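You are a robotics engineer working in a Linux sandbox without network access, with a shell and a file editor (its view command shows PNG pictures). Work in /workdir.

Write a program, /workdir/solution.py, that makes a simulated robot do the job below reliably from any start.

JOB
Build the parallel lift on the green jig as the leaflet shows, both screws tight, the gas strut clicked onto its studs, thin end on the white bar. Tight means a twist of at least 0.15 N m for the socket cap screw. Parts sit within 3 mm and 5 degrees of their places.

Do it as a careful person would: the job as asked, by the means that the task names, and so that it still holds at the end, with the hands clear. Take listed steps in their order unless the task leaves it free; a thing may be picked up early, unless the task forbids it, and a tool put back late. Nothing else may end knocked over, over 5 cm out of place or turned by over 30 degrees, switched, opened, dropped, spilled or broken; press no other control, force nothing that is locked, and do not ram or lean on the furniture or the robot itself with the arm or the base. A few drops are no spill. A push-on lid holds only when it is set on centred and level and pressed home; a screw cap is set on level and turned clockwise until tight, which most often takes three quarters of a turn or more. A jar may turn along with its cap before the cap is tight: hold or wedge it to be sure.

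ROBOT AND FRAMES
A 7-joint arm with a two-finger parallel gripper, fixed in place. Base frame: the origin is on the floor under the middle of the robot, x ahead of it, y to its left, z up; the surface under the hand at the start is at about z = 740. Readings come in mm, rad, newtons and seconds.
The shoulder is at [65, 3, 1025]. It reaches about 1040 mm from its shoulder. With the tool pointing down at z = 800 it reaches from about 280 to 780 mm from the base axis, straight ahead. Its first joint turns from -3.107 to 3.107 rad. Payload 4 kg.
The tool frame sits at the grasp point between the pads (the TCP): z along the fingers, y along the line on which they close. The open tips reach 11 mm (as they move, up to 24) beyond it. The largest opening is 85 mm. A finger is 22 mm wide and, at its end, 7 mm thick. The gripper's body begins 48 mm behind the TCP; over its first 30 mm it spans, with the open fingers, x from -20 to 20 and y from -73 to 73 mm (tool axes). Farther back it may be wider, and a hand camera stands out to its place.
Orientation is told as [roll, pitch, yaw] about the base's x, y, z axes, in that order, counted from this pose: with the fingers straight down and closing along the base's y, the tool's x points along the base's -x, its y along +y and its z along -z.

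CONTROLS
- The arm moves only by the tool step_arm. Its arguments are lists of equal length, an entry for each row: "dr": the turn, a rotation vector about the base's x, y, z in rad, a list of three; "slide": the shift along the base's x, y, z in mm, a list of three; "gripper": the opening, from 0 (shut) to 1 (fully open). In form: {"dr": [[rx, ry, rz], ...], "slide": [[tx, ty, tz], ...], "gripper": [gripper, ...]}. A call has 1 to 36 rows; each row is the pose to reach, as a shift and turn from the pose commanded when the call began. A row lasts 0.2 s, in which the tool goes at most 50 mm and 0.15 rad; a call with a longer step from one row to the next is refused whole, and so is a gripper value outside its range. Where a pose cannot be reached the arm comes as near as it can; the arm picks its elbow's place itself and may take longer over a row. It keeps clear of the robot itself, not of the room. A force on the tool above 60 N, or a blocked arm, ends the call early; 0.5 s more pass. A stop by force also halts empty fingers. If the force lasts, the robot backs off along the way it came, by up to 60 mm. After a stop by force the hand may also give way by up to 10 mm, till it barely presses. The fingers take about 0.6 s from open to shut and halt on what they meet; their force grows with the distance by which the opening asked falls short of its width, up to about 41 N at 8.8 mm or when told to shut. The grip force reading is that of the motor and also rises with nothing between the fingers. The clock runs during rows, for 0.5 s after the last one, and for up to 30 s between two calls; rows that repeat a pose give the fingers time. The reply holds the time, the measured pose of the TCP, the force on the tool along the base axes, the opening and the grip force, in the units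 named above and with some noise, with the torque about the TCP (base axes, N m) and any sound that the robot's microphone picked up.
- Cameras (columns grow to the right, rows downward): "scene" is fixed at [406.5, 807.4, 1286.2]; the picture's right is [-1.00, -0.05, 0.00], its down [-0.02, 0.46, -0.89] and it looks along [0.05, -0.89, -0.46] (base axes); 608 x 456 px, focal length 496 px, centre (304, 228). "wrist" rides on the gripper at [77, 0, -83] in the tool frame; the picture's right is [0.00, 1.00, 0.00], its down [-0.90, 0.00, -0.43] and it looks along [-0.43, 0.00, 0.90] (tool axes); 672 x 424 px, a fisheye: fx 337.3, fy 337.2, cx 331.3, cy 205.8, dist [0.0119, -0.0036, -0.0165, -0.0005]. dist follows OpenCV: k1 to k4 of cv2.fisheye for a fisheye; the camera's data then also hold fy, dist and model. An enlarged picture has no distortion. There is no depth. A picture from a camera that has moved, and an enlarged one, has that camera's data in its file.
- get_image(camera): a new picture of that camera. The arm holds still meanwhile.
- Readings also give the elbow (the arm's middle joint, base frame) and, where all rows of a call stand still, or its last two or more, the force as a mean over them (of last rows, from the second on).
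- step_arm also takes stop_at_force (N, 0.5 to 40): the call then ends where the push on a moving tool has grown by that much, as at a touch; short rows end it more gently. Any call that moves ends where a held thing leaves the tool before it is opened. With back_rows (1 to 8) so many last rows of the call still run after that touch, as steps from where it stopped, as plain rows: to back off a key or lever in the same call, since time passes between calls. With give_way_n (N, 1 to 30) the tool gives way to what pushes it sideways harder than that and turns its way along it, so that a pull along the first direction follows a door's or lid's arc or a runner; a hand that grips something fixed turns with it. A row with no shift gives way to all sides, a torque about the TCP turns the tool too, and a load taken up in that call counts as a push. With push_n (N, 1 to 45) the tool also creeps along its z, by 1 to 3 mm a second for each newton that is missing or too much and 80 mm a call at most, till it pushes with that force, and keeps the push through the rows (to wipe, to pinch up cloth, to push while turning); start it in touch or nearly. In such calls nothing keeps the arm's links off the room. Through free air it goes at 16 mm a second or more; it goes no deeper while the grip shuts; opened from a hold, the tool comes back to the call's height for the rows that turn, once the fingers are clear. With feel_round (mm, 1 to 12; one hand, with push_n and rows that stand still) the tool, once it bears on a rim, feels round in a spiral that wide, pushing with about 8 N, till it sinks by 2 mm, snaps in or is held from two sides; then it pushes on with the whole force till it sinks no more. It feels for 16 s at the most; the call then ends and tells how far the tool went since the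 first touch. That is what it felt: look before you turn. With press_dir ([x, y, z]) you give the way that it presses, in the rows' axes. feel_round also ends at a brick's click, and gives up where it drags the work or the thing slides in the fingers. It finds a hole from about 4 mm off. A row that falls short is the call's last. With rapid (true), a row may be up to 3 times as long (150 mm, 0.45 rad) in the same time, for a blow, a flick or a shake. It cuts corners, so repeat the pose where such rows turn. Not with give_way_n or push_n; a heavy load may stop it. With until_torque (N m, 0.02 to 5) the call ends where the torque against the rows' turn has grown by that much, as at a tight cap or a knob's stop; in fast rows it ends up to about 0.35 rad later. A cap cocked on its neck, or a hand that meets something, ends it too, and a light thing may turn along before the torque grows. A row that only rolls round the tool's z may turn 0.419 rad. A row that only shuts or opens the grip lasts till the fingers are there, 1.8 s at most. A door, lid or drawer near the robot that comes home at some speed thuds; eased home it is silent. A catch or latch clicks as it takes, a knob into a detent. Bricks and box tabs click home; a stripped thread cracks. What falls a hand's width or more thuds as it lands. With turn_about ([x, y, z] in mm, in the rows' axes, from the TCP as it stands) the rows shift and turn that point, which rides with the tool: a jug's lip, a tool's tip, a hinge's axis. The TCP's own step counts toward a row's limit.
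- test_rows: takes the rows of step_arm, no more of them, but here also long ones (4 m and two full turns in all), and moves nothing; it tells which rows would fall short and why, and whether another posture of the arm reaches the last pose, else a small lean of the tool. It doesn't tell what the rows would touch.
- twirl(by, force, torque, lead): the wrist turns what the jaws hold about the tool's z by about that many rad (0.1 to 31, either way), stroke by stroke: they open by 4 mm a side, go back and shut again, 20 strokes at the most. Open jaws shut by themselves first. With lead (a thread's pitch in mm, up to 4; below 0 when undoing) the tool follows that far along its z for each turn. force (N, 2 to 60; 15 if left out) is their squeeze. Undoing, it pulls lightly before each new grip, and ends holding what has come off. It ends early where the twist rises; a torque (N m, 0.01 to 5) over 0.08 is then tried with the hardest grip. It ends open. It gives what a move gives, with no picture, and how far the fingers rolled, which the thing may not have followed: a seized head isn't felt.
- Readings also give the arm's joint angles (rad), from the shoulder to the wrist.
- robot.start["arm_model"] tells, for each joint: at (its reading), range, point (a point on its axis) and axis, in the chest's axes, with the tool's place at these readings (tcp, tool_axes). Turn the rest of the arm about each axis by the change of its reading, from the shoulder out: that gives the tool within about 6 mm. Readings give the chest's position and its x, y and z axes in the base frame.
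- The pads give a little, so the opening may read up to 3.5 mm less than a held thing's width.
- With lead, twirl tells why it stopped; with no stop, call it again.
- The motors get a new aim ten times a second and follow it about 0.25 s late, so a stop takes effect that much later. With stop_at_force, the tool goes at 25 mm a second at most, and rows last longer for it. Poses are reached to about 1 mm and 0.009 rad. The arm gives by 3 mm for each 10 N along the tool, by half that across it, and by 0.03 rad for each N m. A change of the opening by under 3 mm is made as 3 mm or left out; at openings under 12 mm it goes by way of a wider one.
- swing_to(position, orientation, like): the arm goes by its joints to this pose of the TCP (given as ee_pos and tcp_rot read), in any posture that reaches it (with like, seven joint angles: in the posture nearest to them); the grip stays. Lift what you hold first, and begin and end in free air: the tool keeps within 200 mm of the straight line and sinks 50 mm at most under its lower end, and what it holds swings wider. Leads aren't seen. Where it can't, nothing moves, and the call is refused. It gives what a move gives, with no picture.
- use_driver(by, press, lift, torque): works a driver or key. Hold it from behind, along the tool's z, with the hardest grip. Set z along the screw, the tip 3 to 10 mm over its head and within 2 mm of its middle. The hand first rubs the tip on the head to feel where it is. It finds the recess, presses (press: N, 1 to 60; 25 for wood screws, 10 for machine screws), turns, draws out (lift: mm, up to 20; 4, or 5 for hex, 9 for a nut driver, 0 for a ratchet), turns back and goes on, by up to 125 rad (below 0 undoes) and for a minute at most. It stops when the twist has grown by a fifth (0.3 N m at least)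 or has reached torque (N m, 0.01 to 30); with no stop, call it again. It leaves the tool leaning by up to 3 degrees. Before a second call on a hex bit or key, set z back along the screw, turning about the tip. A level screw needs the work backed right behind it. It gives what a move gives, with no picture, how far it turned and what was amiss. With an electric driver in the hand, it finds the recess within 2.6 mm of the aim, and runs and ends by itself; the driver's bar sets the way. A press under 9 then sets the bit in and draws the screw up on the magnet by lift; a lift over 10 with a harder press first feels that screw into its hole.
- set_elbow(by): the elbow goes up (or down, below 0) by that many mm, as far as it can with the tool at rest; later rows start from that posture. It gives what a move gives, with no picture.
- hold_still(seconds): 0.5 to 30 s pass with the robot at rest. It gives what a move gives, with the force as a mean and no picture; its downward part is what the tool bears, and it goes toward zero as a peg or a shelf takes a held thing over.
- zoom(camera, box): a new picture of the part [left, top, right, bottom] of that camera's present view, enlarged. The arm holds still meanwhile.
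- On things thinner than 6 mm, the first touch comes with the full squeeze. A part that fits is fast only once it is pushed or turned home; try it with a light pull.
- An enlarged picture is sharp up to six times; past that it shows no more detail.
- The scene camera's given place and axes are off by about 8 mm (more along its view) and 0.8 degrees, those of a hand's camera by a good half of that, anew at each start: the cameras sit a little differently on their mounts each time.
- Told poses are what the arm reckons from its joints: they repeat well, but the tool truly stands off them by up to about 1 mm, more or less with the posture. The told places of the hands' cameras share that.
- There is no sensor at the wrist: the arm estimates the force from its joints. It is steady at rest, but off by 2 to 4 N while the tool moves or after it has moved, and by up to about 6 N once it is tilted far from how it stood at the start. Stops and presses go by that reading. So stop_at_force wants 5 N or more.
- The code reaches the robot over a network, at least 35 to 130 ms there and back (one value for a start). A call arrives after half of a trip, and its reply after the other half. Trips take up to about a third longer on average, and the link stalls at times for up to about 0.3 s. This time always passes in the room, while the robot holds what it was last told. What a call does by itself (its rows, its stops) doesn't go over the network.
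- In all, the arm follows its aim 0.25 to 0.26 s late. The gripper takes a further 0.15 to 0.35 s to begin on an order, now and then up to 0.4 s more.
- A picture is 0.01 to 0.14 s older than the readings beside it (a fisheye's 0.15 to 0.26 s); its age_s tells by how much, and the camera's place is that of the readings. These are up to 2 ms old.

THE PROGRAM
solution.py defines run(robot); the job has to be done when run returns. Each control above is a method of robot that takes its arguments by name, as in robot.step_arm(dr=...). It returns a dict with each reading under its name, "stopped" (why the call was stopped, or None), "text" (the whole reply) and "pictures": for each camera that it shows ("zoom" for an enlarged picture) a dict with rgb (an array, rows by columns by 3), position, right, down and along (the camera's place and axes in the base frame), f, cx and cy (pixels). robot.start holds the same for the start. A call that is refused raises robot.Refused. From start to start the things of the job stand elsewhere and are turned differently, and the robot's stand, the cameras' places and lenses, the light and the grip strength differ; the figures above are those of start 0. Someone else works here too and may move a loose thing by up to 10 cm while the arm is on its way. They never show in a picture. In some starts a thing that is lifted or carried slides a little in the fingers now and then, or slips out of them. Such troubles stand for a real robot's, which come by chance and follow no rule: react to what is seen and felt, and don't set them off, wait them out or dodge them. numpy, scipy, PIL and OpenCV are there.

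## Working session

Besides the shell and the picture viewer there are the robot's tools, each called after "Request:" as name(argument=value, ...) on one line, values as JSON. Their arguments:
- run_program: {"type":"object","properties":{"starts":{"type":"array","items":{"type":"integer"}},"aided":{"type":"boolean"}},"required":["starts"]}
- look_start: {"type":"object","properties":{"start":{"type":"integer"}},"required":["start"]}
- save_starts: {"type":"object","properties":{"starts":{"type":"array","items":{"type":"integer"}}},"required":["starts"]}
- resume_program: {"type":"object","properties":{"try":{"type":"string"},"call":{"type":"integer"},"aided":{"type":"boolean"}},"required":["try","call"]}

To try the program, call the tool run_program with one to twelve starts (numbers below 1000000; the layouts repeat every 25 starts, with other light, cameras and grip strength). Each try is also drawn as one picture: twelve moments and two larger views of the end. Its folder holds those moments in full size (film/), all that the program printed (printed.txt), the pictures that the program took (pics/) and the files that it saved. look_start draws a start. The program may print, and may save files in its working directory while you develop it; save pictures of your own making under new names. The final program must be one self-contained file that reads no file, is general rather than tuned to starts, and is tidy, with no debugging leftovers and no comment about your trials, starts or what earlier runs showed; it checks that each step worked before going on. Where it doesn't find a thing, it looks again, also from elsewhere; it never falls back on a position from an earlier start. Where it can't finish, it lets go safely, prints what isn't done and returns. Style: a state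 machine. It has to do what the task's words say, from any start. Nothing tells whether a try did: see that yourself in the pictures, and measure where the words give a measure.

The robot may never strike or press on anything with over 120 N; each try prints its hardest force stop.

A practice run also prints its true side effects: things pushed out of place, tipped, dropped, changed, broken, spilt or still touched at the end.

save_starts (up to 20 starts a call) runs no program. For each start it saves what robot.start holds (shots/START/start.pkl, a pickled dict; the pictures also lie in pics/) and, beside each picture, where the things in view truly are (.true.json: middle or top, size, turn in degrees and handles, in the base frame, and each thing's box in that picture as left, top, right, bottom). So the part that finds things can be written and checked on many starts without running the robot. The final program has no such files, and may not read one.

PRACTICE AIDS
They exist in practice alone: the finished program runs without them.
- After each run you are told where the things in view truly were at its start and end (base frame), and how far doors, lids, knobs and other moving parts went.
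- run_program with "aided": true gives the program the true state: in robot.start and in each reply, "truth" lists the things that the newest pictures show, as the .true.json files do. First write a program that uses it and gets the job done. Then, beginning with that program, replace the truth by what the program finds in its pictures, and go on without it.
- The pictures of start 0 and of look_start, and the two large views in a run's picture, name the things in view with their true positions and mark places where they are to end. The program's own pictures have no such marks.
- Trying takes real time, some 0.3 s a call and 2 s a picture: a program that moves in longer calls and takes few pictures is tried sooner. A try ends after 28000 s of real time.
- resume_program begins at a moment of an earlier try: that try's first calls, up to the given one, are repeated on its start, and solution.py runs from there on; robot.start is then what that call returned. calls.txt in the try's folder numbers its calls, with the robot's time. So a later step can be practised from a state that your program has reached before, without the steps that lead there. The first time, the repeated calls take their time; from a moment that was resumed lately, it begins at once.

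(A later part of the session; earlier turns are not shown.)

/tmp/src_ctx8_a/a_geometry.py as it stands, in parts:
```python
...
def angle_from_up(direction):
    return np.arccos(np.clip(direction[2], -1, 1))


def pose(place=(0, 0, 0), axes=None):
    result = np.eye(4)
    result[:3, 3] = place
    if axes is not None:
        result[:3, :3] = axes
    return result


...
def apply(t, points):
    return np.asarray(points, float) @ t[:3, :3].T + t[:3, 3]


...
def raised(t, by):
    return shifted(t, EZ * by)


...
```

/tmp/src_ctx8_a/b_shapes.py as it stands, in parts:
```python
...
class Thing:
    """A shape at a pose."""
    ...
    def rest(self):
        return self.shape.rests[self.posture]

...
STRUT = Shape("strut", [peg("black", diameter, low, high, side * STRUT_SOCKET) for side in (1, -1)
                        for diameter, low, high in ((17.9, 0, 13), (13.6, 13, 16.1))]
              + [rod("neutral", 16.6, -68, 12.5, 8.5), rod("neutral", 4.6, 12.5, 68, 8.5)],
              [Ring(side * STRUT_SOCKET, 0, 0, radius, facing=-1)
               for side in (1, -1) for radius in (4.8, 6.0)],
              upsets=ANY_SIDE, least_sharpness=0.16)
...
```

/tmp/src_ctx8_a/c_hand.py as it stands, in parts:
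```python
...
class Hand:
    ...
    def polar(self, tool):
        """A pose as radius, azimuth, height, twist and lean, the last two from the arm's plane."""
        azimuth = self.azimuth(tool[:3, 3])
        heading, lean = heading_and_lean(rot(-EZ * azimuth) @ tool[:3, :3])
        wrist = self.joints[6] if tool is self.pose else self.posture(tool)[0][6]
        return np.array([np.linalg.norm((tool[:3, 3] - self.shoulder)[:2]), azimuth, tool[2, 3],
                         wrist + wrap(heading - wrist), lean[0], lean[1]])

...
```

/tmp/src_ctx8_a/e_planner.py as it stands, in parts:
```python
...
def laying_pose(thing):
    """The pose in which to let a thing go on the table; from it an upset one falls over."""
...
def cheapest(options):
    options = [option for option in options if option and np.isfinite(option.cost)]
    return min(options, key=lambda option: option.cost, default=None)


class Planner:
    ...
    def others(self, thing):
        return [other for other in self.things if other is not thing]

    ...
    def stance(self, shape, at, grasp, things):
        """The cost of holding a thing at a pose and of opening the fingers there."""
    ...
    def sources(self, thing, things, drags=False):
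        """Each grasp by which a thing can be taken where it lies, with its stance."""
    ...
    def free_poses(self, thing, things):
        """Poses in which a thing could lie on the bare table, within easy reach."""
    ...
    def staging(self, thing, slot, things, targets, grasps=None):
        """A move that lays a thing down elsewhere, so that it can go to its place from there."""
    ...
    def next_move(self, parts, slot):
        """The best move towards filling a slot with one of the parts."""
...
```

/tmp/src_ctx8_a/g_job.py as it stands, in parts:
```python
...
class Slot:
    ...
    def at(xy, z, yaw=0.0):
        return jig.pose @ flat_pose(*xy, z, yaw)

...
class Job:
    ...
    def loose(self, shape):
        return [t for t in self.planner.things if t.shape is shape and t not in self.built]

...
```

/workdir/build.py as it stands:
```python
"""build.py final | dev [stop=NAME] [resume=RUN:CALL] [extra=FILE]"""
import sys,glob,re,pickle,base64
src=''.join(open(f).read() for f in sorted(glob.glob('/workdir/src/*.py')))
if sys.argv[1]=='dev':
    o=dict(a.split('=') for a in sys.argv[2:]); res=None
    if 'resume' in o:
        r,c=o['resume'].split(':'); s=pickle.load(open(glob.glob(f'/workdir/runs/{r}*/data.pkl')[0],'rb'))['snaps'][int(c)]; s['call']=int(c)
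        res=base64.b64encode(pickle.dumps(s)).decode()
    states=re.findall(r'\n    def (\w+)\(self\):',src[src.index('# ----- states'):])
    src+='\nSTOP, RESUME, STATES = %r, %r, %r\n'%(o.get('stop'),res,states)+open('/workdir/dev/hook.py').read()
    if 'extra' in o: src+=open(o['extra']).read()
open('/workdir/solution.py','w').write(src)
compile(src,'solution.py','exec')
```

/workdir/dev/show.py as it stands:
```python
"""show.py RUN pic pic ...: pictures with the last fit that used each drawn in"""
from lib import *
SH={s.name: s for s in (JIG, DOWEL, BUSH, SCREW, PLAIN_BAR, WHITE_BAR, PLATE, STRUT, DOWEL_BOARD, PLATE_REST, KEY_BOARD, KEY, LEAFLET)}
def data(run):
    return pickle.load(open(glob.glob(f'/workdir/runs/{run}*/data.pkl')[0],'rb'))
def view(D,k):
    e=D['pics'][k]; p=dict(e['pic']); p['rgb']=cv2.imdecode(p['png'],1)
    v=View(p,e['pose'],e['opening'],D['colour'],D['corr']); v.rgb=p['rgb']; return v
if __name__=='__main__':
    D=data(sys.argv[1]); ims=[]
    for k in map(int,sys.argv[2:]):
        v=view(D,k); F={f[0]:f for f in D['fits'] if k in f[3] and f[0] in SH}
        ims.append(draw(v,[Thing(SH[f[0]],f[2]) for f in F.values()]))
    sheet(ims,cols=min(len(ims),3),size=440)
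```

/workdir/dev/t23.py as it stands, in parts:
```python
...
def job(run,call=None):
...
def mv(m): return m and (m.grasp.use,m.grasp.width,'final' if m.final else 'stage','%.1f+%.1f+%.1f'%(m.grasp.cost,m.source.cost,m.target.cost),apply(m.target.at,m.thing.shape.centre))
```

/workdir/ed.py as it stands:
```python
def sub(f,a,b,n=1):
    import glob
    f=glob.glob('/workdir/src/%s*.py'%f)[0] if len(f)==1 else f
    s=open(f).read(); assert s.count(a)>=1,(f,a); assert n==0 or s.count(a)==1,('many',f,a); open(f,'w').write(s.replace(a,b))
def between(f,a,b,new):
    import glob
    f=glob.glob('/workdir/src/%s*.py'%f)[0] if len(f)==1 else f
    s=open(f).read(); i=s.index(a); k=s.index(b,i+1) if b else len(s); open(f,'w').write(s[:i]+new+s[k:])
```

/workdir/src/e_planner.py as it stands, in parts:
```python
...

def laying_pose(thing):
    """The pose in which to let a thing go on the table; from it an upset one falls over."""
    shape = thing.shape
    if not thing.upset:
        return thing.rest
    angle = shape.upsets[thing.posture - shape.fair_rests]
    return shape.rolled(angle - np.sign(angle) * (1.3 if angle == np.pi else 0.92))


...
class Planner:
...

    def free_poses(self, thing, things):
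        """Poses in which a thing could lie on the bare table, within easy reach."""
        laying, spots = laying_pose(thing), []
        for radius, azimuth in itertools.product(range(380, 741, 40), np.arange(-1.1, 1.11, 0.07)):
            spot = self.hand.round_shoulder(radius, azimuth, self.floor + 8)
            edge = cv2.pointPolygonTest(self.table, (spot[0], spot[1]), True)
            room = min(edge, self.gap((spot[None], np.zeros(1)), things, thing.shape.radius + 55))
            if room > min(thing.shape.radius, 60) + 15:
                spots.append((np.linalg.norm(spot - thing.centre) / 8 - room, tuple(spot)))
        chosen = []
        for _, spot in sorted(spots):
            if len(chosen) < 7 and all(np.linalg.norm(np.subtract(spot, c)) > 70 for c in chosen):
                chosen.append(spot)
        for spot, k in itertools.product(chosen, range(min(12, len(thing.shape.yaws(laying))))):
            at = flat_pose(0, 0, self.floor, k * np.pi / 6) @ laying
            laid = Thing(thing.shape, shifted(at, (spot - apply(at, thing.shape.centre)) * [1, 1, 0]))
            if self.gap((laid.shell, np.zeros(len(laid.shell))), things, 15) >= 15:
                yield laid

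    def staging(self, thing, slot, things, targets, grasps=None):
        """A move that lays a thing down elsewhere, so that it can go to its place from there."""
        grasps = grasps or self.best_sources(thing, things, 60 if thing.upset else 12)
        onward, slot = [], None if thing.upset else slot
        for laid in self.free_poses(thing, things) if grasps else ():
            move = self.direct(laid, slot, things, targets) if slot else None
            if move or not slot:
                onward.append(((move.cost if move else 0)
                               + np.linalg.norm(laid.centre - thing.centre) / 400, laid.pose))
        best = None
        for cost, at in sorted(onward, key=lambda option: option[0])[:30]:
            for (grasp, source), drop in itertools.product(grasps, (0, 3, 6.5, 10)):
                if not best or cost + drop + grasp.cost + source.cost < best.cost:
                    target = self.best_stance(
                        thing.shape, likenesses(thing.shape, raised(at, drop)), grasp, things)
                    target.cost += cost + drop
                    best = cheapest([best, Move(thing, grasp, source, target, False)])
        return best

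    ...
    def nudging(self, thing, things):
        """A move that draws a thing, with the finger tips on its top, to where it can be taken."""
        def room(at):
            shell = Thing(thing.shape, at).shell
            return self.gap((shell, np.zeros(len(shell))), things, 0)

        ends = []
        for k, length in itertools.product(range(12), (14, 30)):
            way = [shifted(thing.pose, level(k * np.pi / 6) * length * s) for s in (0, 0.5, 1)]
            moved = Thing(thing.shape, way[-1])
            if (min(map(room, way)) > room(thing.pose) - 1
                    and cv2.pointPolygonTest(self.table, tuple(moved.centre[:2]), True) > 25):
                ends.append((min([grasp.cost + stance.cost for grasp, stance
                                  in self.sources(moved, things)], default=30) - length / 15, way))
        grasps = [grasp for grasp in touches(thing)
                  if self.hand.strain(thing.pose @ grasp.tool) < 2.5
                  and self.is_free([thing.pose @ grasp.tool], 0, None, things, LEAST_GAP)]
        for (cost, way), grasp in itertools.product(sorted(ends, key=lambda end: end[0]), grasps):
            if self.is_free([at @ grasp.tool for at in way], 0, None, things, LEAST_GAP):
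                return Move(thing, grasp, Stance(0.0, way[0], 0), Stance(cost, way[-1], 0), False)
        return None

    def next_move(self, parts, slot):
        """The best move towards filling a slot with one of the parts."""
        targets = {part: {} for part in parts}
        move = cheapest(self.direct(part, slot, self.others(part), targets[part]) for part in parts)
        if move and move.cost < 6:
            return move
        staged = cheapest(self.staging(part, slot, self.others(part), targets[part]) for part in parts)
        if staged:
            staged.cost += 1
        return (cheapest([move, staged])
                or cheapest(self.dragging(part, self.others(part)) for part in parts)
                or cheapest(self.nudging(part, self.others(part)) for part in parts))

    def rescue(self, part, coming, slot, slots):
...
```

```bash
cd /workdir && cat src/d_vision*
```

```text
# ---------------------------------------------------------------------------------------
# Seeing
# ---------------------------------------------------------------------------------------

# Each colour as ranges of (lightness, warmth, greenness), counted from the table's own.
COLOURS = {"table": ((-9, 9), (-0.16, 0.2), (-0.09, 0.09)),
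           "brass": ((-9, 9), (0.22, 9), (0.07, 9)),
           "orange": ((-9, 9), (0.55, 9), (-9, 0.1)),
           "blue": ((-9, 9), (-9, -0.8), (-9, 9)),
           "green": ((-0.9, 9), (-0.8, -0.2), (0.07, 9)),
           "neutral": ((-9, 9), (-0.8, -0.16), (-9, 0.06)),
           "steel": ((-0.5, 9), (-0.8, -0.16), (-9, 0.06)),
           "white": ((0.15, 9), (-0.8, -0.16), (-9, 0.06)),
           "grey": ((-0.6, 0.2), (-0.8, -0.16), (-9, 0.07)),
           "black": ((-9, -0.6), (-0.8, 0.1), (-9, 0.09))}
PALE = {None, "steel", "neutral", "white", "grey"}
SHADED = {"white": "neutral", "grey": "neutral"}
COLOUR_BLUR = (0.16, 0.1, 0.04)
EDGE_WEIGHTS = np.array([1.0, 1.5, 2.0])
WORK_AREA = (660, 0), np.array([450, 750])
PERCHES = (0, 8, 16, 24, 32, 40, 48, 56)
SIGHT_STEPS = np.array([1, 2.5, 5, 8, 12, 17, 23, 30, 38, 48, 60, 75, 90, 110])[:, None, None]


def colour_features(rgb):
    r, g, b = cv2.split(np.log(cv2.GaussianBlur(rgb.astype(np.float32), (0, 0), 0.7) + 6))
    return cv2.merge([(r + g + b) / 3, r - b, g - (r + b) / 2])


def colour_of(block, at):
    """Steel is told from the table by its hue alone, from the black parts by its lightness too."""
    return "neutral" if block.colour == "steel" and at[2, 3] < TABLE_HEIGHT + 6.5 else block.colour


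def alike(colour, other):
    return colour == other or {colour, other} <= PALE or {colour, other} == {"neutral", "black"}


def table_colour(pictures):
    """The table is the warmest of the large surfaces in view."""
    pixels = np.vstack([colour_features(p["rgb"])[::6, ::6].reshape(-1, 3) for p in pictures])
    counts, bins = np.histogram(pixels[:, 1], np.arange(-0.5, 1.5, 0.02))
    counts = ndimage.gaussian_filter1d(counts.astype(float), 1.5)
    peaks = (counts == ndimage.maximum_filter1d(counts, 9)) & (counts > 0.15 * counts.max())
    warmth = bins[np.flatnonzero(peaks)[-1]] + 0.01
    return np.median(pixels[np.abs(pixels[:, 1] - warmth) < 0.06], axis=0)


class View:
    """An enlarged picture of the wrist camera."""

    def __init__(self, picture, tool, opening, table, correction=np.eye(4)):
        self.told = pose(picture["position"],
                         np.c_[picture["right"], picture["down"], picture["along"]])
        self.camera = self.told @ correction
        self.f = picture["f"]
        self.middle = np.array([picture["cx"], picture["cy"]]) - 0.5
        self.features = colour_features(picture["rgb"]) - np.float32(table)
        self.size = np.array(self.features.shape[1::-1])
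        self.tool, self.maps = tool, {}
        self.clear = 1 - self.cover([apply(tool, part) for part in finger_parts(opening)], 1.5)

    @property
    def eye(self):
        return self.camera[:3, 3]

    def project(self, points):
        p = apply(inverse(self.camera), points)
        return self.middle + self.f * p[..., :2] / np.maximum(p[..., 2:], 1.0)

    def scale(self, points):
        """Pixels to the millimetre at these points."""
        return self.f / np.maximum(apply(inverse(self.camera), points)[..., 2], 1.0)

    def cover(self, clouds, margin):
        """A mask of the convex hulls of point clouds, grown by a margin in mm."""
        mask = np.zeros(self.size[::-1], np.uint8)
        for cloud in clouds:
            cloud = cloud[self.scale(cloud) < self.f / 20]
            if len(cloud) > 2:
                hull = cv2.convexHull(np.int32(np.clip(self.project(cloud), -9000, 9000)))
                cv2.fillConvexPoly(mask, hull, 1)
                grown = int(2 * margin * np.median(self.scale(cloud))) + 1
                cv2.polylines(mask, [hull], True, 1, min(grown, 200))
        return mask.astype(np.float32)

    def colour(self, name):
        """How well each pixel suits a colour, from 0 to 1."""
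        if name not in self.maps:
            suits = np.ones(self.size[::-1], np.float32)
            for x, (low, high), blur in zip(cv2.split(self.features), COLOURS[name], COLOUR_BLUR):
                suits *= np.clip(np.minimum(x - low, high - x) / (2 * blur) + 0.5, 0, 1)
            self.maps = dict([*self.maps.items()][-2:] + [(name, suits)])
        return self.maps[name]

    def shows(self, points, border=4):
        uv = self.project(points).reshape(-1, 2)
        inside = np.all((uv > border) & (uv < self.size - 1 - border), axis=1)
        return inside & (sample(self.clear, uv[:, None])[:, 0] > 0.99)

    def flatten(self, image, corner, size, step, height):
        """The image as it falls on a level plane, with columns along x and rows along y."""
        intrinsic = np.array([[self.f, 0, self.middle[0]], [0, self.f, self.middle[1]], [0, 0, 1]])
        plane = self.camera[:3, :3].T @ np.c_[EX * step, EY * step, np.r_[corner, height] - self.eye]
        blur = 0.4 * step * self.f / abs(self.eye[2] - height)
        flat = cv2.warpPerspective(cv2.GaussianBlur(image, (0, 0), blur), intrinsic @ plane,
                                   tuple(size), flags=cv2.INTER_LINEAR | cv2.WARP_INVERSE_MAP)
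        columns, rows = np.ogrid[:size[0], :size[1]]
        return flat * (plane[2, 0] * columns + plane[2, 1] * rows + plane[2, 2] > 0).T


def sample(image, uv):
    uv = np.float32(uv)
    return cv2.remap(image, uv[..., 0], uv[..., 1], cv2.INTER_LINEAR,
                     borderMode=cv2.BORDER_REPLICATE)


class Outline:
    """The edges of a thing that a view should show."""

    def __init__(self, thing, view, others=()):
        eye = apply(inverse(thing.pose), view.eye)
        pieces = [(*block.silhouette(eye), SHADED.get(block.colour, colour_of(block, thing.pose)) or "")
                  for block in thing.shape.blocks if block.colour != "bulk"]
        pieces += [(ring.points, ring.tangents, "" if ring.solid else "hole")
                   for ring in thing.shape.rings if ring.facing * (eye[2] - ring.centre[2]) > 0]
        points = apply(thing.pose, np.vstack([piece[0] for piece in pieces]))
        tangents = np.vstack([piece[1] for piece in pieces]) @ thing.pose[:3, :3].T
        colours = np.concatenate([[piece[2]] * len(piece[0]) for piece in pieces])
        sight = points + SIGHT_STEPS * unit(view.eye - points)
        exposed = np.ones(len(points), bool)
        if thing.shape.blocks:
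            exposed = thing.distance(sight).min(axis=0) > -0.8
        seen = exposed & view.shows(points)
        for other in others:
            if (other is not thing and np.linalg.norm(other.centre - thing.centre)
                    < other.shape.radius + thing.shape.radius + 60):
                seen &= other.distance(sight).min(axis=0) > -0.5
        self.view, self.share = view, seen.sum() / max(exposed.sum(), 1)
        self.points, self.colours = points[seen], colours[seen]
        self.uv, self.scale = view.project(self.points), view.scale(self.points)
        run = unit(view.project(self.points + 0.1 * tangents[seen]) - self.uv)
        self.outward = np.c_[-run[:, 1], run[:, 0]]

    def across(self, offsets):
        """Pixels at offsets in mm from each edge point, outward."""
        return self.uv[:, None] + np.multiply.outer(self.scale, offsets)[..., None] * self.outward[:, None]

    def own_colour(self, offsets):
        result = np.zeros((len(self.points), len(offsets)))
        for name in set(self.colours) & set(COLOURS):
            of = self.colours == name
            result[of] = sample(self.view.colour(name), self.across(offsets)[of])
        return result

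    def strength(self, offsets, blur):
        """How much the picture looks like this edge at each offset, from 0 to 1."""
        sigma = max(blur, 0.9 / self.scale.mean()) / (offsets[1] - offsets[0])

        def step(profile):
            return ndimage.gaussian_filter1d(profile, sigma, axis=1, order=1) * sigma * 2.5

        change = step(sample(self.view.features, self.across(offsets)))
        size = np.linalg.norm(change * EDGE_WEIGHTS, axis=2)
        hole = self.colours == "hole"
        size[hole] *= np.where(change[hole, :, 0] > 0, 1.0, 0.3)
        coloured = np.isin(self.colours, list(COLOURS))[:, None]
        return (np.where(coloured, 0.5, 1.0) * size / (size + 0.3)
                + 0.5 * np.clip(-step(self.own_colour(offsets)), 0, 1))

    def response(self, centre, freedom):
        """How far each edge point moves outward for a step along each freedom."""
        moves = freedom[:, None, 3:] + np.cross(freedom[:, None, :3], self.points - centre)
        shift = (self.view.project(self.points + 0.1 * moves) - self.uv) / 0.1
        return (np.sum(shift * self.outward, axis=2) / self.scale).T


def freedoms(thing, shifts=(EX, EY), turns=(EZ,)):
    """Ways in which a thing may be off, each scaled to move it by about a millimetre."""
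    if thing.shape.round_about_z:
        turns = [axis for axis in turns if abs(unit(axis) @ thing.pose[:3, 2]) < 0.9]
    return np.array([np.r_[0, 0, 0, shift] for shift in shifts]
                    + [np.r_[axis / thing.shape.radius, 0, 0, 0] for axis in turns])


def nudged(thing, twist):
    turn = rot(twist[:3])
    return pose(thing.centre + twist[3:] - turn @ thing.centre, turn) @ thing.pose


def fit(thing, views, reach, freedom=None, others=()):
    """Moves a thing by up to about reach till its edges lie on those in the views."""
    thing = Thing(thing.shape, thing.pose, 0.0)
    freedom = freedoms(thing) if freedom is None else freedom
    dice = np.random.default_rng(0)
    for span in [s for s in (reach, reach / 2.5, reach / 6) if s > 0.9] + [0.8, 0.5]:
        outlines = [o for o in (Outline(thing, v, others) for v in views) if len(o.points) > 5]
        if not outlines:
            return thing
        offsets = np.linspace(-2 * span - 0.6, 2 * span + 0.6, 101)
        strength = np.vstack([o.strength(offsets, span / 7) for o in outlines])
        response = np.vstack([o.response(thing.centre, freedom) for o in outlines])
        rows, best = np.arange(len(strength))[:, None], np.zeros(len(freedom))
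        for spread, count in ((1.0, 1200), (0.35, 300), (0.12, 200), (0.04, 100), (0.015, 100)):
            trials = best + dice.uniform(-1, 1, (count, len(best))) * span * spread
            trials[0] = best
            at = np.clip((response @ trials.T - offsets[0]) / (offsets[1] - offsets[0]), 0, 99.99)
            index = at.astype(int)
            value = strength[rows, index] + (at - index) * np.diff(strength)[rows, index]
            merit = value.mean(axis=0) - 0.004 * np.sum((trials / span) ** 2, axis=1)
            best = trials[merit.argmax()]
        thing.pose = nudged(thing, best @ freedom)
    thing.sharpness = merit.max()
    thing.score, thing.share = agreement(thing, views, others)
    return thing


def agreement(thing, views, others=()):
    """How well the colours on both sides of a thing's outline suit it, and how much is seen."""
    votes, share = [np.zeros(8)], 0.0
    for view in views:
        outline = Outline(thing, view, others)
        coloured = np.isin(outline.colours, list(COLOURS))
        if coloured.any():
            depth = max(1.0, 1.8 / outline.scale.mean(), thing.shape.radius / 60)
            sides = outline.own_colour(depth * np.array([-1.6, -1.0, 1.0, 1.6]))[coloured]
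            votes.append(np.clip(sides[:, :2].max(axis=1) - sides[:, 2:].min(axis=1), 0, 1))
        share = max(share, outline.share)
    return np.concatenate(votes).mean(), share


def chart(views, colour, corner, size, step, height, known=()):
    """A level map of a colour from all views: 1 where it is, -1 where not, 0 where unseen.

    Known things are left out where they hide that level or could be taken for the colour.
    """
    total, weight = np.zeros((2, size[1], size[0]), np.float32)
    x, y = np.meshgrid(*(c + step * np.arange(n, dtype=np.float32) for c, n in zip(corner, size)))
    hiding = []
    for thing, block in [(thing, block) for thing in known for block in thing.shape.blocks]:
        corners = apply(thing.pose, block.corners)
        if alike(colour, block.colour):
            hiding.append(corners)
        elif corners[:, 2].max() > height - 2:
            hiding.append(np.maximum(corners, [-np.inf, -np.inf, height]))
    for view in views:
        clear = view.clear * (1 - view.cover(hiding, 1.0))
        steep = 1 / (1 + ((x - view.eye[0]) ** 2 + (y - view.eye[1]) ** 2)
                     / (view.eye[2] - height) ** 2) ** 3
        total += steep * view.flatten(clear * (2 * view.colour(colour) - 1), corner, size, step, height)
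        weight += steep * view.flatten(clear, corner, size, step, height)
    return total / (weight + 0.02)


def stencils(shape, at, step, height):
    """For each colour of a shape, weights that reward it inside and punish it around."""
    half = int((shape.radius + 12) / step) + 2
    centre = apply(at, shape.centre)
    names = sorted({colour_of(block, at) for block in shape.blocks} & set(COLOURS))
    painted = np.zeros((2 * half + 1,) * 2, np.uint8)
    for block in shape.blocks:
        corners = apply(at, block.corners)
        corners = corners[corners[:, 2] < height + 45]
        if colour_of(block, at) in names:
            hull = cv2.convexHull(np.int32(((corners - centre)[:, :2] / step + half) * 16))
            cv2.fillConvexPoly(painted, hull, 1 + names.index(colour_of(block, at)), shift=4)
    result = {}
    for k, name in enumerate(names):
        inside = painted == k + 1
        gap = ndimage.distance_transform_edt(painted == 0 if name == "neutral" else ~inside)
        around = (gap > 0) & (ndimage.distance_transform_edt(~inside) <= 4)
        result[name] = np.float32(inside / inside.sum() - around / around.sum()) / 2 / len(names)
    return result


def table_outline(views, jig):
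    """The convex outline of the table on which the jig stands, as far as it is seen."""
    corner, size, step = np.array([100, -1000]), (300, 500), 4
    bare = chart(views, "table", corner, size, step, TABLE_HEIGHT) > 0.3
    bare = ndimage.binary_opening(bare, iterations=1)
    under_jig = np.zeros(bare.shape, np.uint8)
    cv2.fillConvexPoly(under_jig, cv2.convexHull(np.int32((jig.corners[:, :2] - corner) / step)), 1)
    patches, _ = ndimage.label(bare | ndimage.binary_dilation(under_jig, iterations=6))
    rows, columns = np.nonzero(bare & (patches == patches[under_jig > 0][0]))
    return cv2.convexHull(np.float32(corner + step * np.c_[columns, rows]))[:, 0]


def candidates(shape, rest, floor, views, centre, extent, count, known, table=None):
    """The best matches for a shape in one resting pose, on a map round a centre."""
    base = raised(rest, floor)
    tops = [apply(base, b.corners)[:, 2] for b in shape.blocks if b.colour]
    height = max(tops[0].max() - 3, floor + 4) if shape is not LEAFLET else floor + 4
    step = np.clip(shape.radius / 22, 1.2, 4.0)
    corner = np.asarray(centre[:2]) - extent
    size = np.int32(2 * np.asarray(extent) / step * np.ones(2))
    charts, best, best_yaw = {}, np.full(size[::-1], -1.0, np.float32), np.zeros(size[::-1])
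    on_table = np.full(size[::-1], table is None, np.float32)
    if table is not None:
        cv2.fillConvexPoly(on_table, np.int32(np.round((table - corner) / step)), 1)
    for yaw in shape.yaws(rest):
        score = 0
        for name, weights in stencils(shape, flat_pose(0, 0, 0, yaw) @ base, step, height).items():
            if name not in charts:
                charts[name] = np.minimum(chart(views, name, corner, size, step, height, known),
                                          2 * on_table - 1)
            score = score + cv2.filter2D(charts[name], -1, weights, borderType=cv2.BORDER_CONSTANT)
        best_yaw[score > best] = yaw
        best = np.maximum(best, score)
    peaks = np.argwhere((best == ndimage.maximum_filter(best, 9)) & (best > 0.2))
    found = []
    for row, column in sorted(peaks, key=lambda p: -best[p[0], p[1]])[:count]:
        thing = Thing(shape, flat_pose(0, 0, 0, best_yaw[row, column]) @ base, best[row, column])
        thing.pose = shifted(thing.pose, np.r_[corner + step * np.array([column, row])
                                               - thing.centre[:2], 0])
        found.append(thing)
    return found


def reversed_thing(thing):
    return Thing(thing.shape, nudged(thing, np.r_[EZ * np.pi, 0, 0, 0]))


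def best_views(thing, views, count=2):
    """The views that show most of a thing, and most steeply."""
    def merit(view):
        return view.shows(thing.corners).mean() * (1 + unit(view.eye - thing.centre)[2])
    return [view for view in sorted(views, key=merit, reverse=True)[:count] if merit(view) > 0.3]


def mark_at(ring, at, views, reach, others):
    """Where the middle of a ring of a thing at a known pose really lies, or None."""
    mark = Thing(Shape("mark", [], [ring]), at)
    mark = fit(mark, views, reach, freedoms(mark, turns=()), others)
    return mark.centre if mark.share > 0.6 and mark.sharpness > 0.3 else None


def sight_jig(jig, view):
    """The pixels at which a view shows the jig's holes."""
    jig = fit(jig, [view], 22, freedoms(jig, turns=()))
    jig = fit(jig, [view], 10, freedoms(jig, (EX, EY, EZ)))
    marks = [(ring, mark_at(ring, jig.pose, [view], 1.5, [jig])) for ring in JIG.rings]
    return [(view, ring.centre, view.project(at)) for ring, at in marks
            if at is not None and jig.score > 0.5]


def calibrate(jig, sightings, height_doubt):
    """Finds how the camera really sits on its mount, and the jig's exact pose with it."""
    views = list({id(s[0]): s[0] for s in sightings}.values())

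    def unpack(x):
        return pose(x[:3], rot(x[3:6] / 1000)), nudged(jig, np.r_[0, 0, x[6] / 1000, x[7:10]])

    def misfit(x):
        correction, at = unpack(x)
        errors = [x[:3] / 6, x[3:6] / 10, [x[9] / height_doubt], x[10:] / 0.4]
        for view, point, pixel in sightings:
            slip = x[10:].reshape(-1, 3)[views.index(view)]
            p = apply(inverse(view.told @ correction), apply(at, point) + slip)
            errors.append((p[:2] - (pixel - view.middle) / view.f * p[2]) / 0.15)
        return np.concatenate(errors)

    result = least_squares(misfit, np.zeros(10 + 3 * len(views)), loss="soft_l1", f_scale=2.0)
    return (*unpack(result.x), 0.15 * np.median(np.abs(result.fun[-2 * len(sightings):])))


def stud_spot(at):
    """Points on the top of the white bar, at a pose, round the foot of its stud."""
    return apply(at, box_corners(BAR_STUD + np.arange(-9, 10), np.arange(-9, 10), [20]))


def stud_votes(at, views):
    """How many more views show that spot uneven, as the stud makes it, than plain."""
    spot = stud_spot(at)
    return sum(np.sign(sample(view.features, view.project(spot)[:, None])[..., 0].std() - 0.05)
               for view in views if view.shows(spot).all())


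def match_stud(thing, views):
    """Turns the white bar end for end if the views show its stud at the other end."""
    if thing.shape is WHITE_BAR and thing.upright:
        thing.pose = max(thing.pose, thing.pose @ flat_pose(0, 0, 0, np.pi),
                         key=lambda at: stud_votes(at, views))
    return thing


def refine(thing, views, reach, others):
    """Fits a rough match, whichever way round suits best."""
    views = best_views(thing, views, 3)
    trials = [thing]
    if thing.shape.spin == np.pi and len(thing.shape.yaws(thing.pose)) > 1:
        trials.append(reversed_thing(thing))
    if thing.shape is LEAFLET:
        trials = [Thing(LEAFLET, thing.pose @ pose(EY * aside)) for aside in range(-120, 121, 40)]
    return match_stud(max((fit(trial, views, reach, None, others) for trial in trials),
                          key=lambda t: t.sharpness * len(t.shape.blocks) + t.score), views)


def overlaps(thing, other):
    if thing.shape is other.shape and np.linalg.norm((thing.centre - other.centre)[:2]) < 9:
        return True
    return (np.mean(other.distance(thing.corners * 0.6 + thing.centre * 0.4) < 0) > 0.25
            and not (other.shape is DOWEL_BOARD and thing.upright))


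def distinct(things, known):
    """Drops each thing that takes the room of a known one, or of one before it in the list."""
    kept = []
    for thing in things:
        if not any(overlaps(thing, other) for other in kept + known):
            kept.append(thing)
    return kept


def find(shape, views, centre, extent, floors, known, count, table):
    """Things of a shape round a centre that are not among the known ones, the best first.

    The floors are the heights on which to seek it, a list for each of its rests.
    """
    count += 9 if shape is LEAFLET else 3
    rough = [thing for rest, heights in zip(shape.rests, floors) for floor in heights
             for thing in candidates(shape, rest, floor, views, centre, extent, count, known, table)]
    fitted = [(refine(thing, views, 4 + shape.radius / 14, known), thing.score) for thing in rough]
    fitted.sort(key=lambda pair: -pair[0].merit - pair[1])
    return distinct([thing for thing, _ in fitted if thing.score > 0.3], known)


def levelled(thing):
    return Thing(thing.shape, nudged(thing, np.r_[-thing.slope, 0, 0, 0]))


def fit_anyhow(thing, views, reach, others):
    """Fits a thing that may lie at any height and slope; if it is nearly level, it is put so."""
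    for span in (reach, reach / 3):
        shape = thing.shape
        along = level(bearing(thing.pose[:3, 2 if shape.round_about_z else 0]))
        turns = [EZ, np.cross(EZ, along)]
        if not shape.round_about_z or abs(thing.pose[2, 2]) > 0.7:
            turns.append(along * max(1, shape.radius / 25))
        thing = fit(thing, views, span, freedoms(thing, (EX, EY, EZ), turns), others)
    if np.abs(levelled(thing).corners - thing.corners).max() < 1.5:
        thing.pose = levelled(thing).pose
    return thing


def is_borne(thing, things, floor):
    """Whether a thing touches the table or another thing, and is not sunk into one."""
    shell = thing.shell
    gaps = np.min([shell[:, 2] - floor] + [other.distance(shell) for other in things], axis=0)
    return gaps.min() < 4 and np.percentile(gaps, 15) > -4


def mimics(thing, views, known):
    """Whether all views show a piece of a known thing, like it in colour, just where it seems to be."""
    rays = [thing.centre + np.outer(np.arange(-10, 35, 2), unit(thing.centre - view.eye))
            for view in views]
    return any(all(block.distance(apply(inverse(other.pose), ray)).min() < 1.5 for ray in rays)
               for other in known for block in other.shape.blocks
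               if alike(thing.shape.blocks[0].colour, block.colour) and block.half[1] < 12)


def find_fallen(shape, views, floor, known, table, places):
    """Things of a shape that lie on others or lean on them, or have dropped into their places."""
    reach, flat = 4 + shape.radius / 14, []
    for rest in shape.rests:
        rough = sorted((thing for perch in PERCHES for thing in candidates(
            shape, rest, floor + perch, views, *WORK_AREA, 4, known, table)), key=lambda t: -t.score)
        flat += sorted((refine(thing, views, reach, known) for thing in rough[:14]),
                       key=lambda t: -t.merit)[:6]
    free, placed = ([fit_anyhow(thing, best_views(thing, views, 4), reach, known) for thing in trials]
                    for trials in (flat, [Thing(shape, at) for at in places]))
    strays = [thing for thing in flat + free if distinct([thing], known)
              and not (shape.round_about_z and mimics(thing, best_views(thing, views, 3), known))]
    return [thing for thing in strays + [thing for thing in placed if thing.upright]
            if thing.confirmed and is_borne(thing, known, floor)]


def relocate(thing, views, others):
    """Fits a thing that lies about where it is thought to, in close views."""
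    trials = [fit(thing, views, 7, None, others)]
    if thing.shape.round_about_z:
        floors = [[thing.rest_height]] * thing.shape.fair_rests
        trials += [near for near in find(thing.shape, views, thing.centre, 45, floors, others, 0, None)
                   if np.linalg.norm(near.centre - thing.centre) < 25]
    return max(trials, key=lambda t: t.merit)


def relocate_anyhow(thing, views, others, floor):
    """Fits a thing that may have fallen, unless it looks as good lying flat on the table."""
    shape, trials = thing.shape, [thing]
    if shape.round_about_z:
        trials += [near for rest in shape.rests for near in candidates(
            shape, rest, thing.corners[:, 2].min(), views, thing.centre, 30, 1, others)]
    else:
        trials += [Thing(shape, nudged(thing, np.r_[thing.pose[:3, 0] * roll, 0, 0, 0]))
                   for roll in ((0.8, -0.8, *ANY_SIDE) if shape.upsets else (0.45, -0.45))]
    free = max((fit_anyhow(trial, views, 7, others) for trial in trials),
               key=lambda t: t.sharpness * 3 + t.score - 0.04 * t.upset)
    flat = levelled(free)
    flat.pose = raised(flat.pose, floor - flat.rest_height)
    flat = fit(flat, views, 2, None, others)
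    near = np.abs(flat.corners - free.corners).max() < 3.5
    return flat if near or flat.sharpness > 0.88 * free.sharpness and flat.share > 0.8 * free.share else free


def slide_in_hand(thing, view):
    """How far a held thing has slid down between the pads, where the view shows that clearly."""
    slides = np.arange(-1.5, 14.0)
    sharpness = np.array([fit(Thing(thing.shape, raised(thing.pose, -slide)), [view], 1.0,
                              freedoms(thing, (EX, EY, EZ / 2), ())).sharpness for slide in slides])
    clear = sharpness.max() > max(sharpness[slides < 2].max() + 0.025, thing.shape.least_sharpness)
    return slides[sharpness.argmax()] if clear else 0.0
```

```bash
cd /workdir && cat > /tmp/e1.py <<'E'
from ed import sub, between
sub('e','''    def free_poses(self, thing, things):
        """Poses in which a thing could lie on the bare table, within easy reach."""
        laying, spots = laying_pose(thing), []
''','''    def free_poses(self, thing, laying, things):
        """Poses in which a thing could be laid on the bare table, within easy reach."""
        spots = []
''')
sub('e','''    def staging(self, thing, slot, things, targets, grasps=None):''','''    def staging(self, thing, slot, things, targets, grasps=None, tip=True):''')
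sub('e','''        for laid in self.free_poses(thing, things) if grasps else ():
''','''        laying = tipping_pose(thing) if thing.upset and tip else thing.rest
        for laid in self.free_poses(thing, laying, things) if grasps else ():
''')
sub('e','''def laying_pose(thing):
    """The pose in which to let a thing go on the table; from it an upset one falls over."""
    shape = thing.shape
    if not thing.upset:
        return thing.rest
''','''def tipping_pose(thing):
    """The pose in which to let an upset thing go, so that it falls over towards a fair rest."""
    shape = thing.shape
''')
sub('e','''        return (cheapest([move, staged])
''','''        return (cheapest([move, staged])
                or cheapest(self.staging(part, None, self.others(part), {}, tip=False)
                            for part in parts if part.upset)
''')
sub('e','''                ends.append((min([grasp.cost + stance.cost for grasp, stance
                                  in self.sources(moved, things)], default=30) - length / 15, way))
''','''                costs = [grasp.cost + stance.cost for grasp, stance in self.sources(moved, things)]
                remoteness = self.hand.polar(pose(moved.centre))[0]
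                ends.append((min(costs, default=remoteness / 10) - length / 15, way))
''')
E
python /tmp/e1.py; grep -n laying_pose src/* dev/*.py; cat dev/t23.py; ls dev; cat dev/t26.py | head -40
```

```text
"""world(RUN, call): Job restored from the snapshot at a choose state"""
from show import *
class R:
    Refused=KeyError
    def __init__(s,n): s.start=pickle.load(open(f'/workdir/shots/{n}/start.pkl','rb'))
_D={}
def job(run,call=None):
    D=_D[run]=_D.get(run) or data(run); call=call or max(D['snaps']); s=D['snaps'][call]
    j=Job(R(4)); j.hand.shoulder=np.array(s['start']['chest position'])+np.r_[s['start']['arm_model']['point'][0][:2],0]
    j.jig = Thing(JIG, s['jig']); j.eye.correction, j.eye.table_colour = s['corr'], s['colour']
    j.planner.table, j.planner.floor = s['table'], s['floor']; j.slots = slots_on(j.jig)
    for slot, d in zip(j.slots, s['slots']):
        d = dict(d); slot.thing.pose = d.pop('at'); vars(slot).update(d)
    j.planner.things = j.built + [Thing(SH[n], p) for n, p in s['loose']]
    j.slot=next((x for x in j.slots if not x.done),None)
    return j,D
def sh(t): return '%s %s tilt %.0f post %d sc %.2f sh %.2f'%(t.shape.name,t.centre,np.degrees(angle_from_up(t.pose[:3,2])),t.posture,t.score,t.sharpness)
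def mv(m): return m and (m.grasp.use,m.grasp.width,'final' if m.final else 'stage','%.1f+%.1f+%.1f'%(m.grasp.cost,m.source.cost,m.target.cost),apply(m.target.at,m.thing.shape.centre))
arm2.py
base.py
cal.pkl
collect.py
data.py
drop.py
drops.py
fitstats.py
held.py
hook.py
inhand.pkl
lib.py
meas.py
meas2.py
press_stats.py
r3.sh
reverse.py
show.py
t1.py
t10.py
t11.py
t12.py
t13.py
t14.py
t15.py
t16.py
t17.py
t18.py
t19.py
t2.py
t20.py
t21.py
t22.py
t23.py
t24.py
t25.py
t26.py
t27.py
t28.py
t29.py
t3.py
t30.py
t31.py
t32.py
t33.py
t34.py
t35.py
t36.py
t4.py
t5.py
t6.py
t7.py
t8.py
t9.py
upset.py
world_019_start13.pkl
world_020_start0.pkl
world_020_start1.pkl
world_020_start14.pkl
world_020_start2.pkl
world_020_start4.pkl
world_020_start8.pkl
x1.py
x2.py
x3.py
"""strut posture from the close views of inspect states"""
from t23 import *
import re
if len(sys.argv)>1 and sys.argv[1]=='ch':
    pass
for run in sys.argv[1:]:
    D=data(run); L=open(glob.glob(f'/workdir/runs/{run}*/log.txt')[0]).read()
    seen=set()
    for f in D['fits']:
        if f[0]=='strut' and len(f[3])==6 and tuple(f[3]) not in seen:
            seen.add(tuple(f[3])); V=[view(D,k) for k in f[3]]
            tr=[t for t in D['pics'][f[3][0]]['truth'] if 'strut' in t['name']]
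            others=[Thing(SH[n],p) for n,p in f[4] if n in SH]
            floor=list(D['snaps'].values())[0]['floor']
            r=relocate_anyhow(Thing(STRUT,f[1]),V,others,floor)
            alts=[fit_anyhow(Thing(STRUT,nudged(r,np.r_[r.pose[:3,0]*a,0,0,0])),V,3,others) for a in (np.pi,np.pi/2)]
            print(run,f[3][0],'truth',tr and (tr[0]['centre'],tr[0]['tilt']),'got',sh(r),'alts',['%.2f'%a.sharpness for a in alts])
```

```bash
cd /workdir/dev && cat t36.py; cat t35.py | head -30; ls ../runs | tr '\n' ' '
```

```text
import glob,re,sys,numpy as np,pickle
sys.path.insert(0,'/workdir/dev')
for f in sorted(glob.glob('/workdir/runs/03*/log.txt')):
    run=f.split('/')[-2]
    L=open(f).read().split('\n'); mv=''
    fin={}
    for i,l in enumerate(L):
        if l.startswith('   move'): mv=l
        if l.startswith('== insert screw'):
            blk=[]
            for x in L[i+1:]:
                if x.startswith('=='): break
                blk.append(x)
            H=[x for x in blk if 'HELD' in x]
            if len(H)<4: continue
            at=lambda x: np.array(re.search(r'at \[(.*?)\]',x)[1].split(','),float)
            tl=lambda x: re.search(r'tilt (\d+)',x)[1]
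            to=np.array(re.search(r'to \[(.*?)\]',mv)[1].split(),float); fr=np.array(re.search(r'from \[(.*?)\]',mv)[1].split(),float)
            # camera side: heading vs lean direction
            lean=np.r_[to[4:],0]; z=np.cross(lean/np.linalg.norm(lean),[0,0,-1]); up=z@[np.cos(to[3]),np.sin(to[3]),0]
            F=max(float(re.search(r'F \[(.*?)\]',x)[1].split()[2]) for x in blk if ' F [' in x)
            a=at(H[2]); b=at(H[-1])
            print(run,l.split()[3],'lean %.2f'%(np.linalg.norm(lean)*np.sign(up)),'cost',mv.split('cost')[1].split()[0],'tilt',tl(H[2]),'intool',H[2][H[2].find('in tool')+8:H[2].find('yaw')],'end tilt',tl(H[-1]),'z',b[2],'F %.0f'%F,'FEEL' if any('feel_round' in x for x in blk) else '')
import glob,re,sys,numpy as np
from collections import Counter
N=Counter()
for f in sorted(glob.glob('/workdir/runs/0[23]*/log.txt')):
    run=f.split('/')[-2]
    if int(run[:3])<28: continue
    L=open(f).read().split('\n'); state=''; prev=None; held=''
    for i,l in enumerate(L):
        if l.startswith('== '):
            state=l
            if l.startswith('== insert'): N[l.split()[2]]+=1
        m=re.search(r'pos \[(.*?)\].* w ([-0-9.]+)',l)
        if 'feel_round' in l and m:
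            p=np.array(m[1].split(),float); h=[x for x in L[i+1:i+4] if 'HELD' in x]
            nxt=next((x for x in L[i+1:] if x.startswith('!!') or 'PUSHED' in x or x.startswith('== centre') or x.startswith('== check')),'')
            print(run,' '.join(state.split()[2:4]),'moved',(p-prev[0]).round(1),'w',prev[1],m[2],'|',held[held.find('in tool')+8:].replace('belief tilt','b'),'->',h and h[0][h[0].find('tilt'):][:8],'|',l.split('row')[-1][3:22],'|',nxt.strip()[:40])
        if m: prev=np.array(m[1].split(),float),m[2]
        if 'HELD' in l: held=l
print(N)
002_start0 003_start0 004_start0 005_start0 006_start0 007_start0 008_start0 009_start0 010_start0 011_start0 012_start0 013_start0 014_start0 015_start0 016_start0 017_start0 017_start8 018_start0 018_start1 018_start13 018_start14 018_start17 018_start2 018_start4 018_start7 018_start8 019_start13 020_start0 020_start1 020_start14 020_start17 020_start2 020_start4 020_start8 021_start17 022_start0 023_start0 024_start0 025_start0 026_start0 027_start0 028_start1 028_start2 028_start3 028_start4 028_start5 028_start8 029_start10 029_start11 029_start12 029_start13 029_start14 029_start15 029_start16 029_start17 029_start18 029_start6 029_start7 029_start9 030_start10 030_start11 030_start12 030_start6 030_start7 030_start9 031_start5 032_start5 033_start13 033_start14 033_start15 033_start16 033_start17 033_start18 034_start1 034_start10 034_start14 034_start19 034_start5 034_start9 035_start26 035_start28 035_start31 035_start33 035_start37 035_start41 036_start26 036_start28 036_start31 036_start33 036_start37 036_start41 037_start25 037_start34 037_start35 037_start38 037_start39 037_start44 038_start27 038_start42 038_start53 038_start61 038_start63 038_start65 
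```

```bash
cd /workdir/dev && cat > t37.py <<'E'
"""upset strut where it lies: which move"""
from t23 import *
import time
for run in sys.argv[1:]:
    j,D=job(run,min(data(run)['snaps']))
    p=j.loose(STRUT)[0]
    for k in (1,2,3):
        t=Thing(STRUT,p.pose@pose((0,0,8.5))@pose(axes=STRUT.rests[k][:3,:3])@pose((0,0,-8.5))); t.pose=raised(t.pose,j.planner.floor-t.rest_height)
        j.planner.things[j.planner.things.index(p if k==1 else q)]=q=t
        t0=time.time(); m=j.planner.next_move([t],j.slots[-1])
        print(run,k,'r %.0f'%j.hand.polar(pose(t.centre))[0],mv(m),m and 'r->%.0f'%j.hand.polar(pose(apply(m.target.at,STRUT.centre)))[0], m and 'roll %.2f'%angle_from_up(m.target.at[:3,2]),'%.0fs'%(time.time()-t0),flush=True)
E
(timeout 550 python t37.py 028_start2 028_start3 > /tmp/o1 2>&1 &  timeout 550 python t37.py 030_start11 033_start15 038_start63 > /tmp/o2 2>&1; wait; cat /tmp/o1 /tmp/o2)
```

```text
028_start2 1 r 821 ('tip', 17, 'stage', '0.8+0.3+9.8', array([780.31, 168.8 , 758.61])) r->740 roll 0.65 8s
028_start2 2 r 821 ('tip', 17, 'stage', '1.2+0.4+9.8', array([780.31, 168.8 , 758.61])) r->740 roll 0.65 9s
028_start2 3 r 821 ('tip', 17, 'stage', '0.8+0.3+1.8', array([780.31, 168.8 , 748.4 ])) r->740 roll 3.14 3s
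028_start3 1 r 848 ('nudge', 0, 'stage', '0.8+0.0+0.7', array([ 789.52, -371.02,  748.57])) r->818 roll 1.57 1s
028_start3 2 r 848 ('nudge', 0, 'stage', '0.8+0.0+0.7', array([ 789.32, -370.99,  748.57])) r->818 roll 1.57 1s
028_start3 3 r 848 ('nudge', 0, 'stage', '0.8+0.0+0.7', array([ 789.42, -371.01,  748.02])) r->818 roll 3.14 1s
030_start11 1 r 937 ('nudge', 0, 'stage', '1.5+0.0+88.8', array([ 771.65, -563.5 ,  748.62])) r->908 roll 1.57 0s
030_start11 2 r 937 ('nudge', 0, 'stage', '1.5+0.0+88.8', array([ 771.61, -563.31,  748.62])) r->908 roll 1.57 0s
030_start11 3 r 937 ('nudge', 0, 'stage', '1.5+0.0+88.8', array([ 771.63, -563.4 ,  748.07])) r->908 roll 3.14 0s
033_start15 1 r 692 ('tip', 17, 'stage', '0.9+0.6+4.1', array([ 719.76, -335.14,  754.9 ])) r->740 roll 0.65 5s
033_start15 2 r 692 ('tip', 17, 'stage', '0.5+0.4+8.8', array([ 719.76, -335.14,  758.4 ])) r->740 roll 0.65 8s
033_start15 3 r 692 ('tip', 17, 'stage', '1.1+0.6+12.2', array([ 719.76, -335.14,  759.65])) r->740 roll 1.84 5s
038_start63 1 r 667 ('tip', 17, 'stage', '0.9+0.7+4.0', array([ 668.  , -256.92,  754.46])) r->660 roll 0.65 11s
038_start63 2 r 667 ('tip', 17, 'stage', '0.5+0.3+8.7', array([ 668.  , -256.92,  757.96])) r->660 roll 0.65 10s
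038_start63 3 r 667 ('tip', 17, 'stage', '0.9+0.8+12.1', array([ 668.  , -256.92,  759.21])) r->660 roll 1.84 7s
```

```bash
cd /workdir && python build.py dev extra=dev/upset.py
```

```text
(no output)
```

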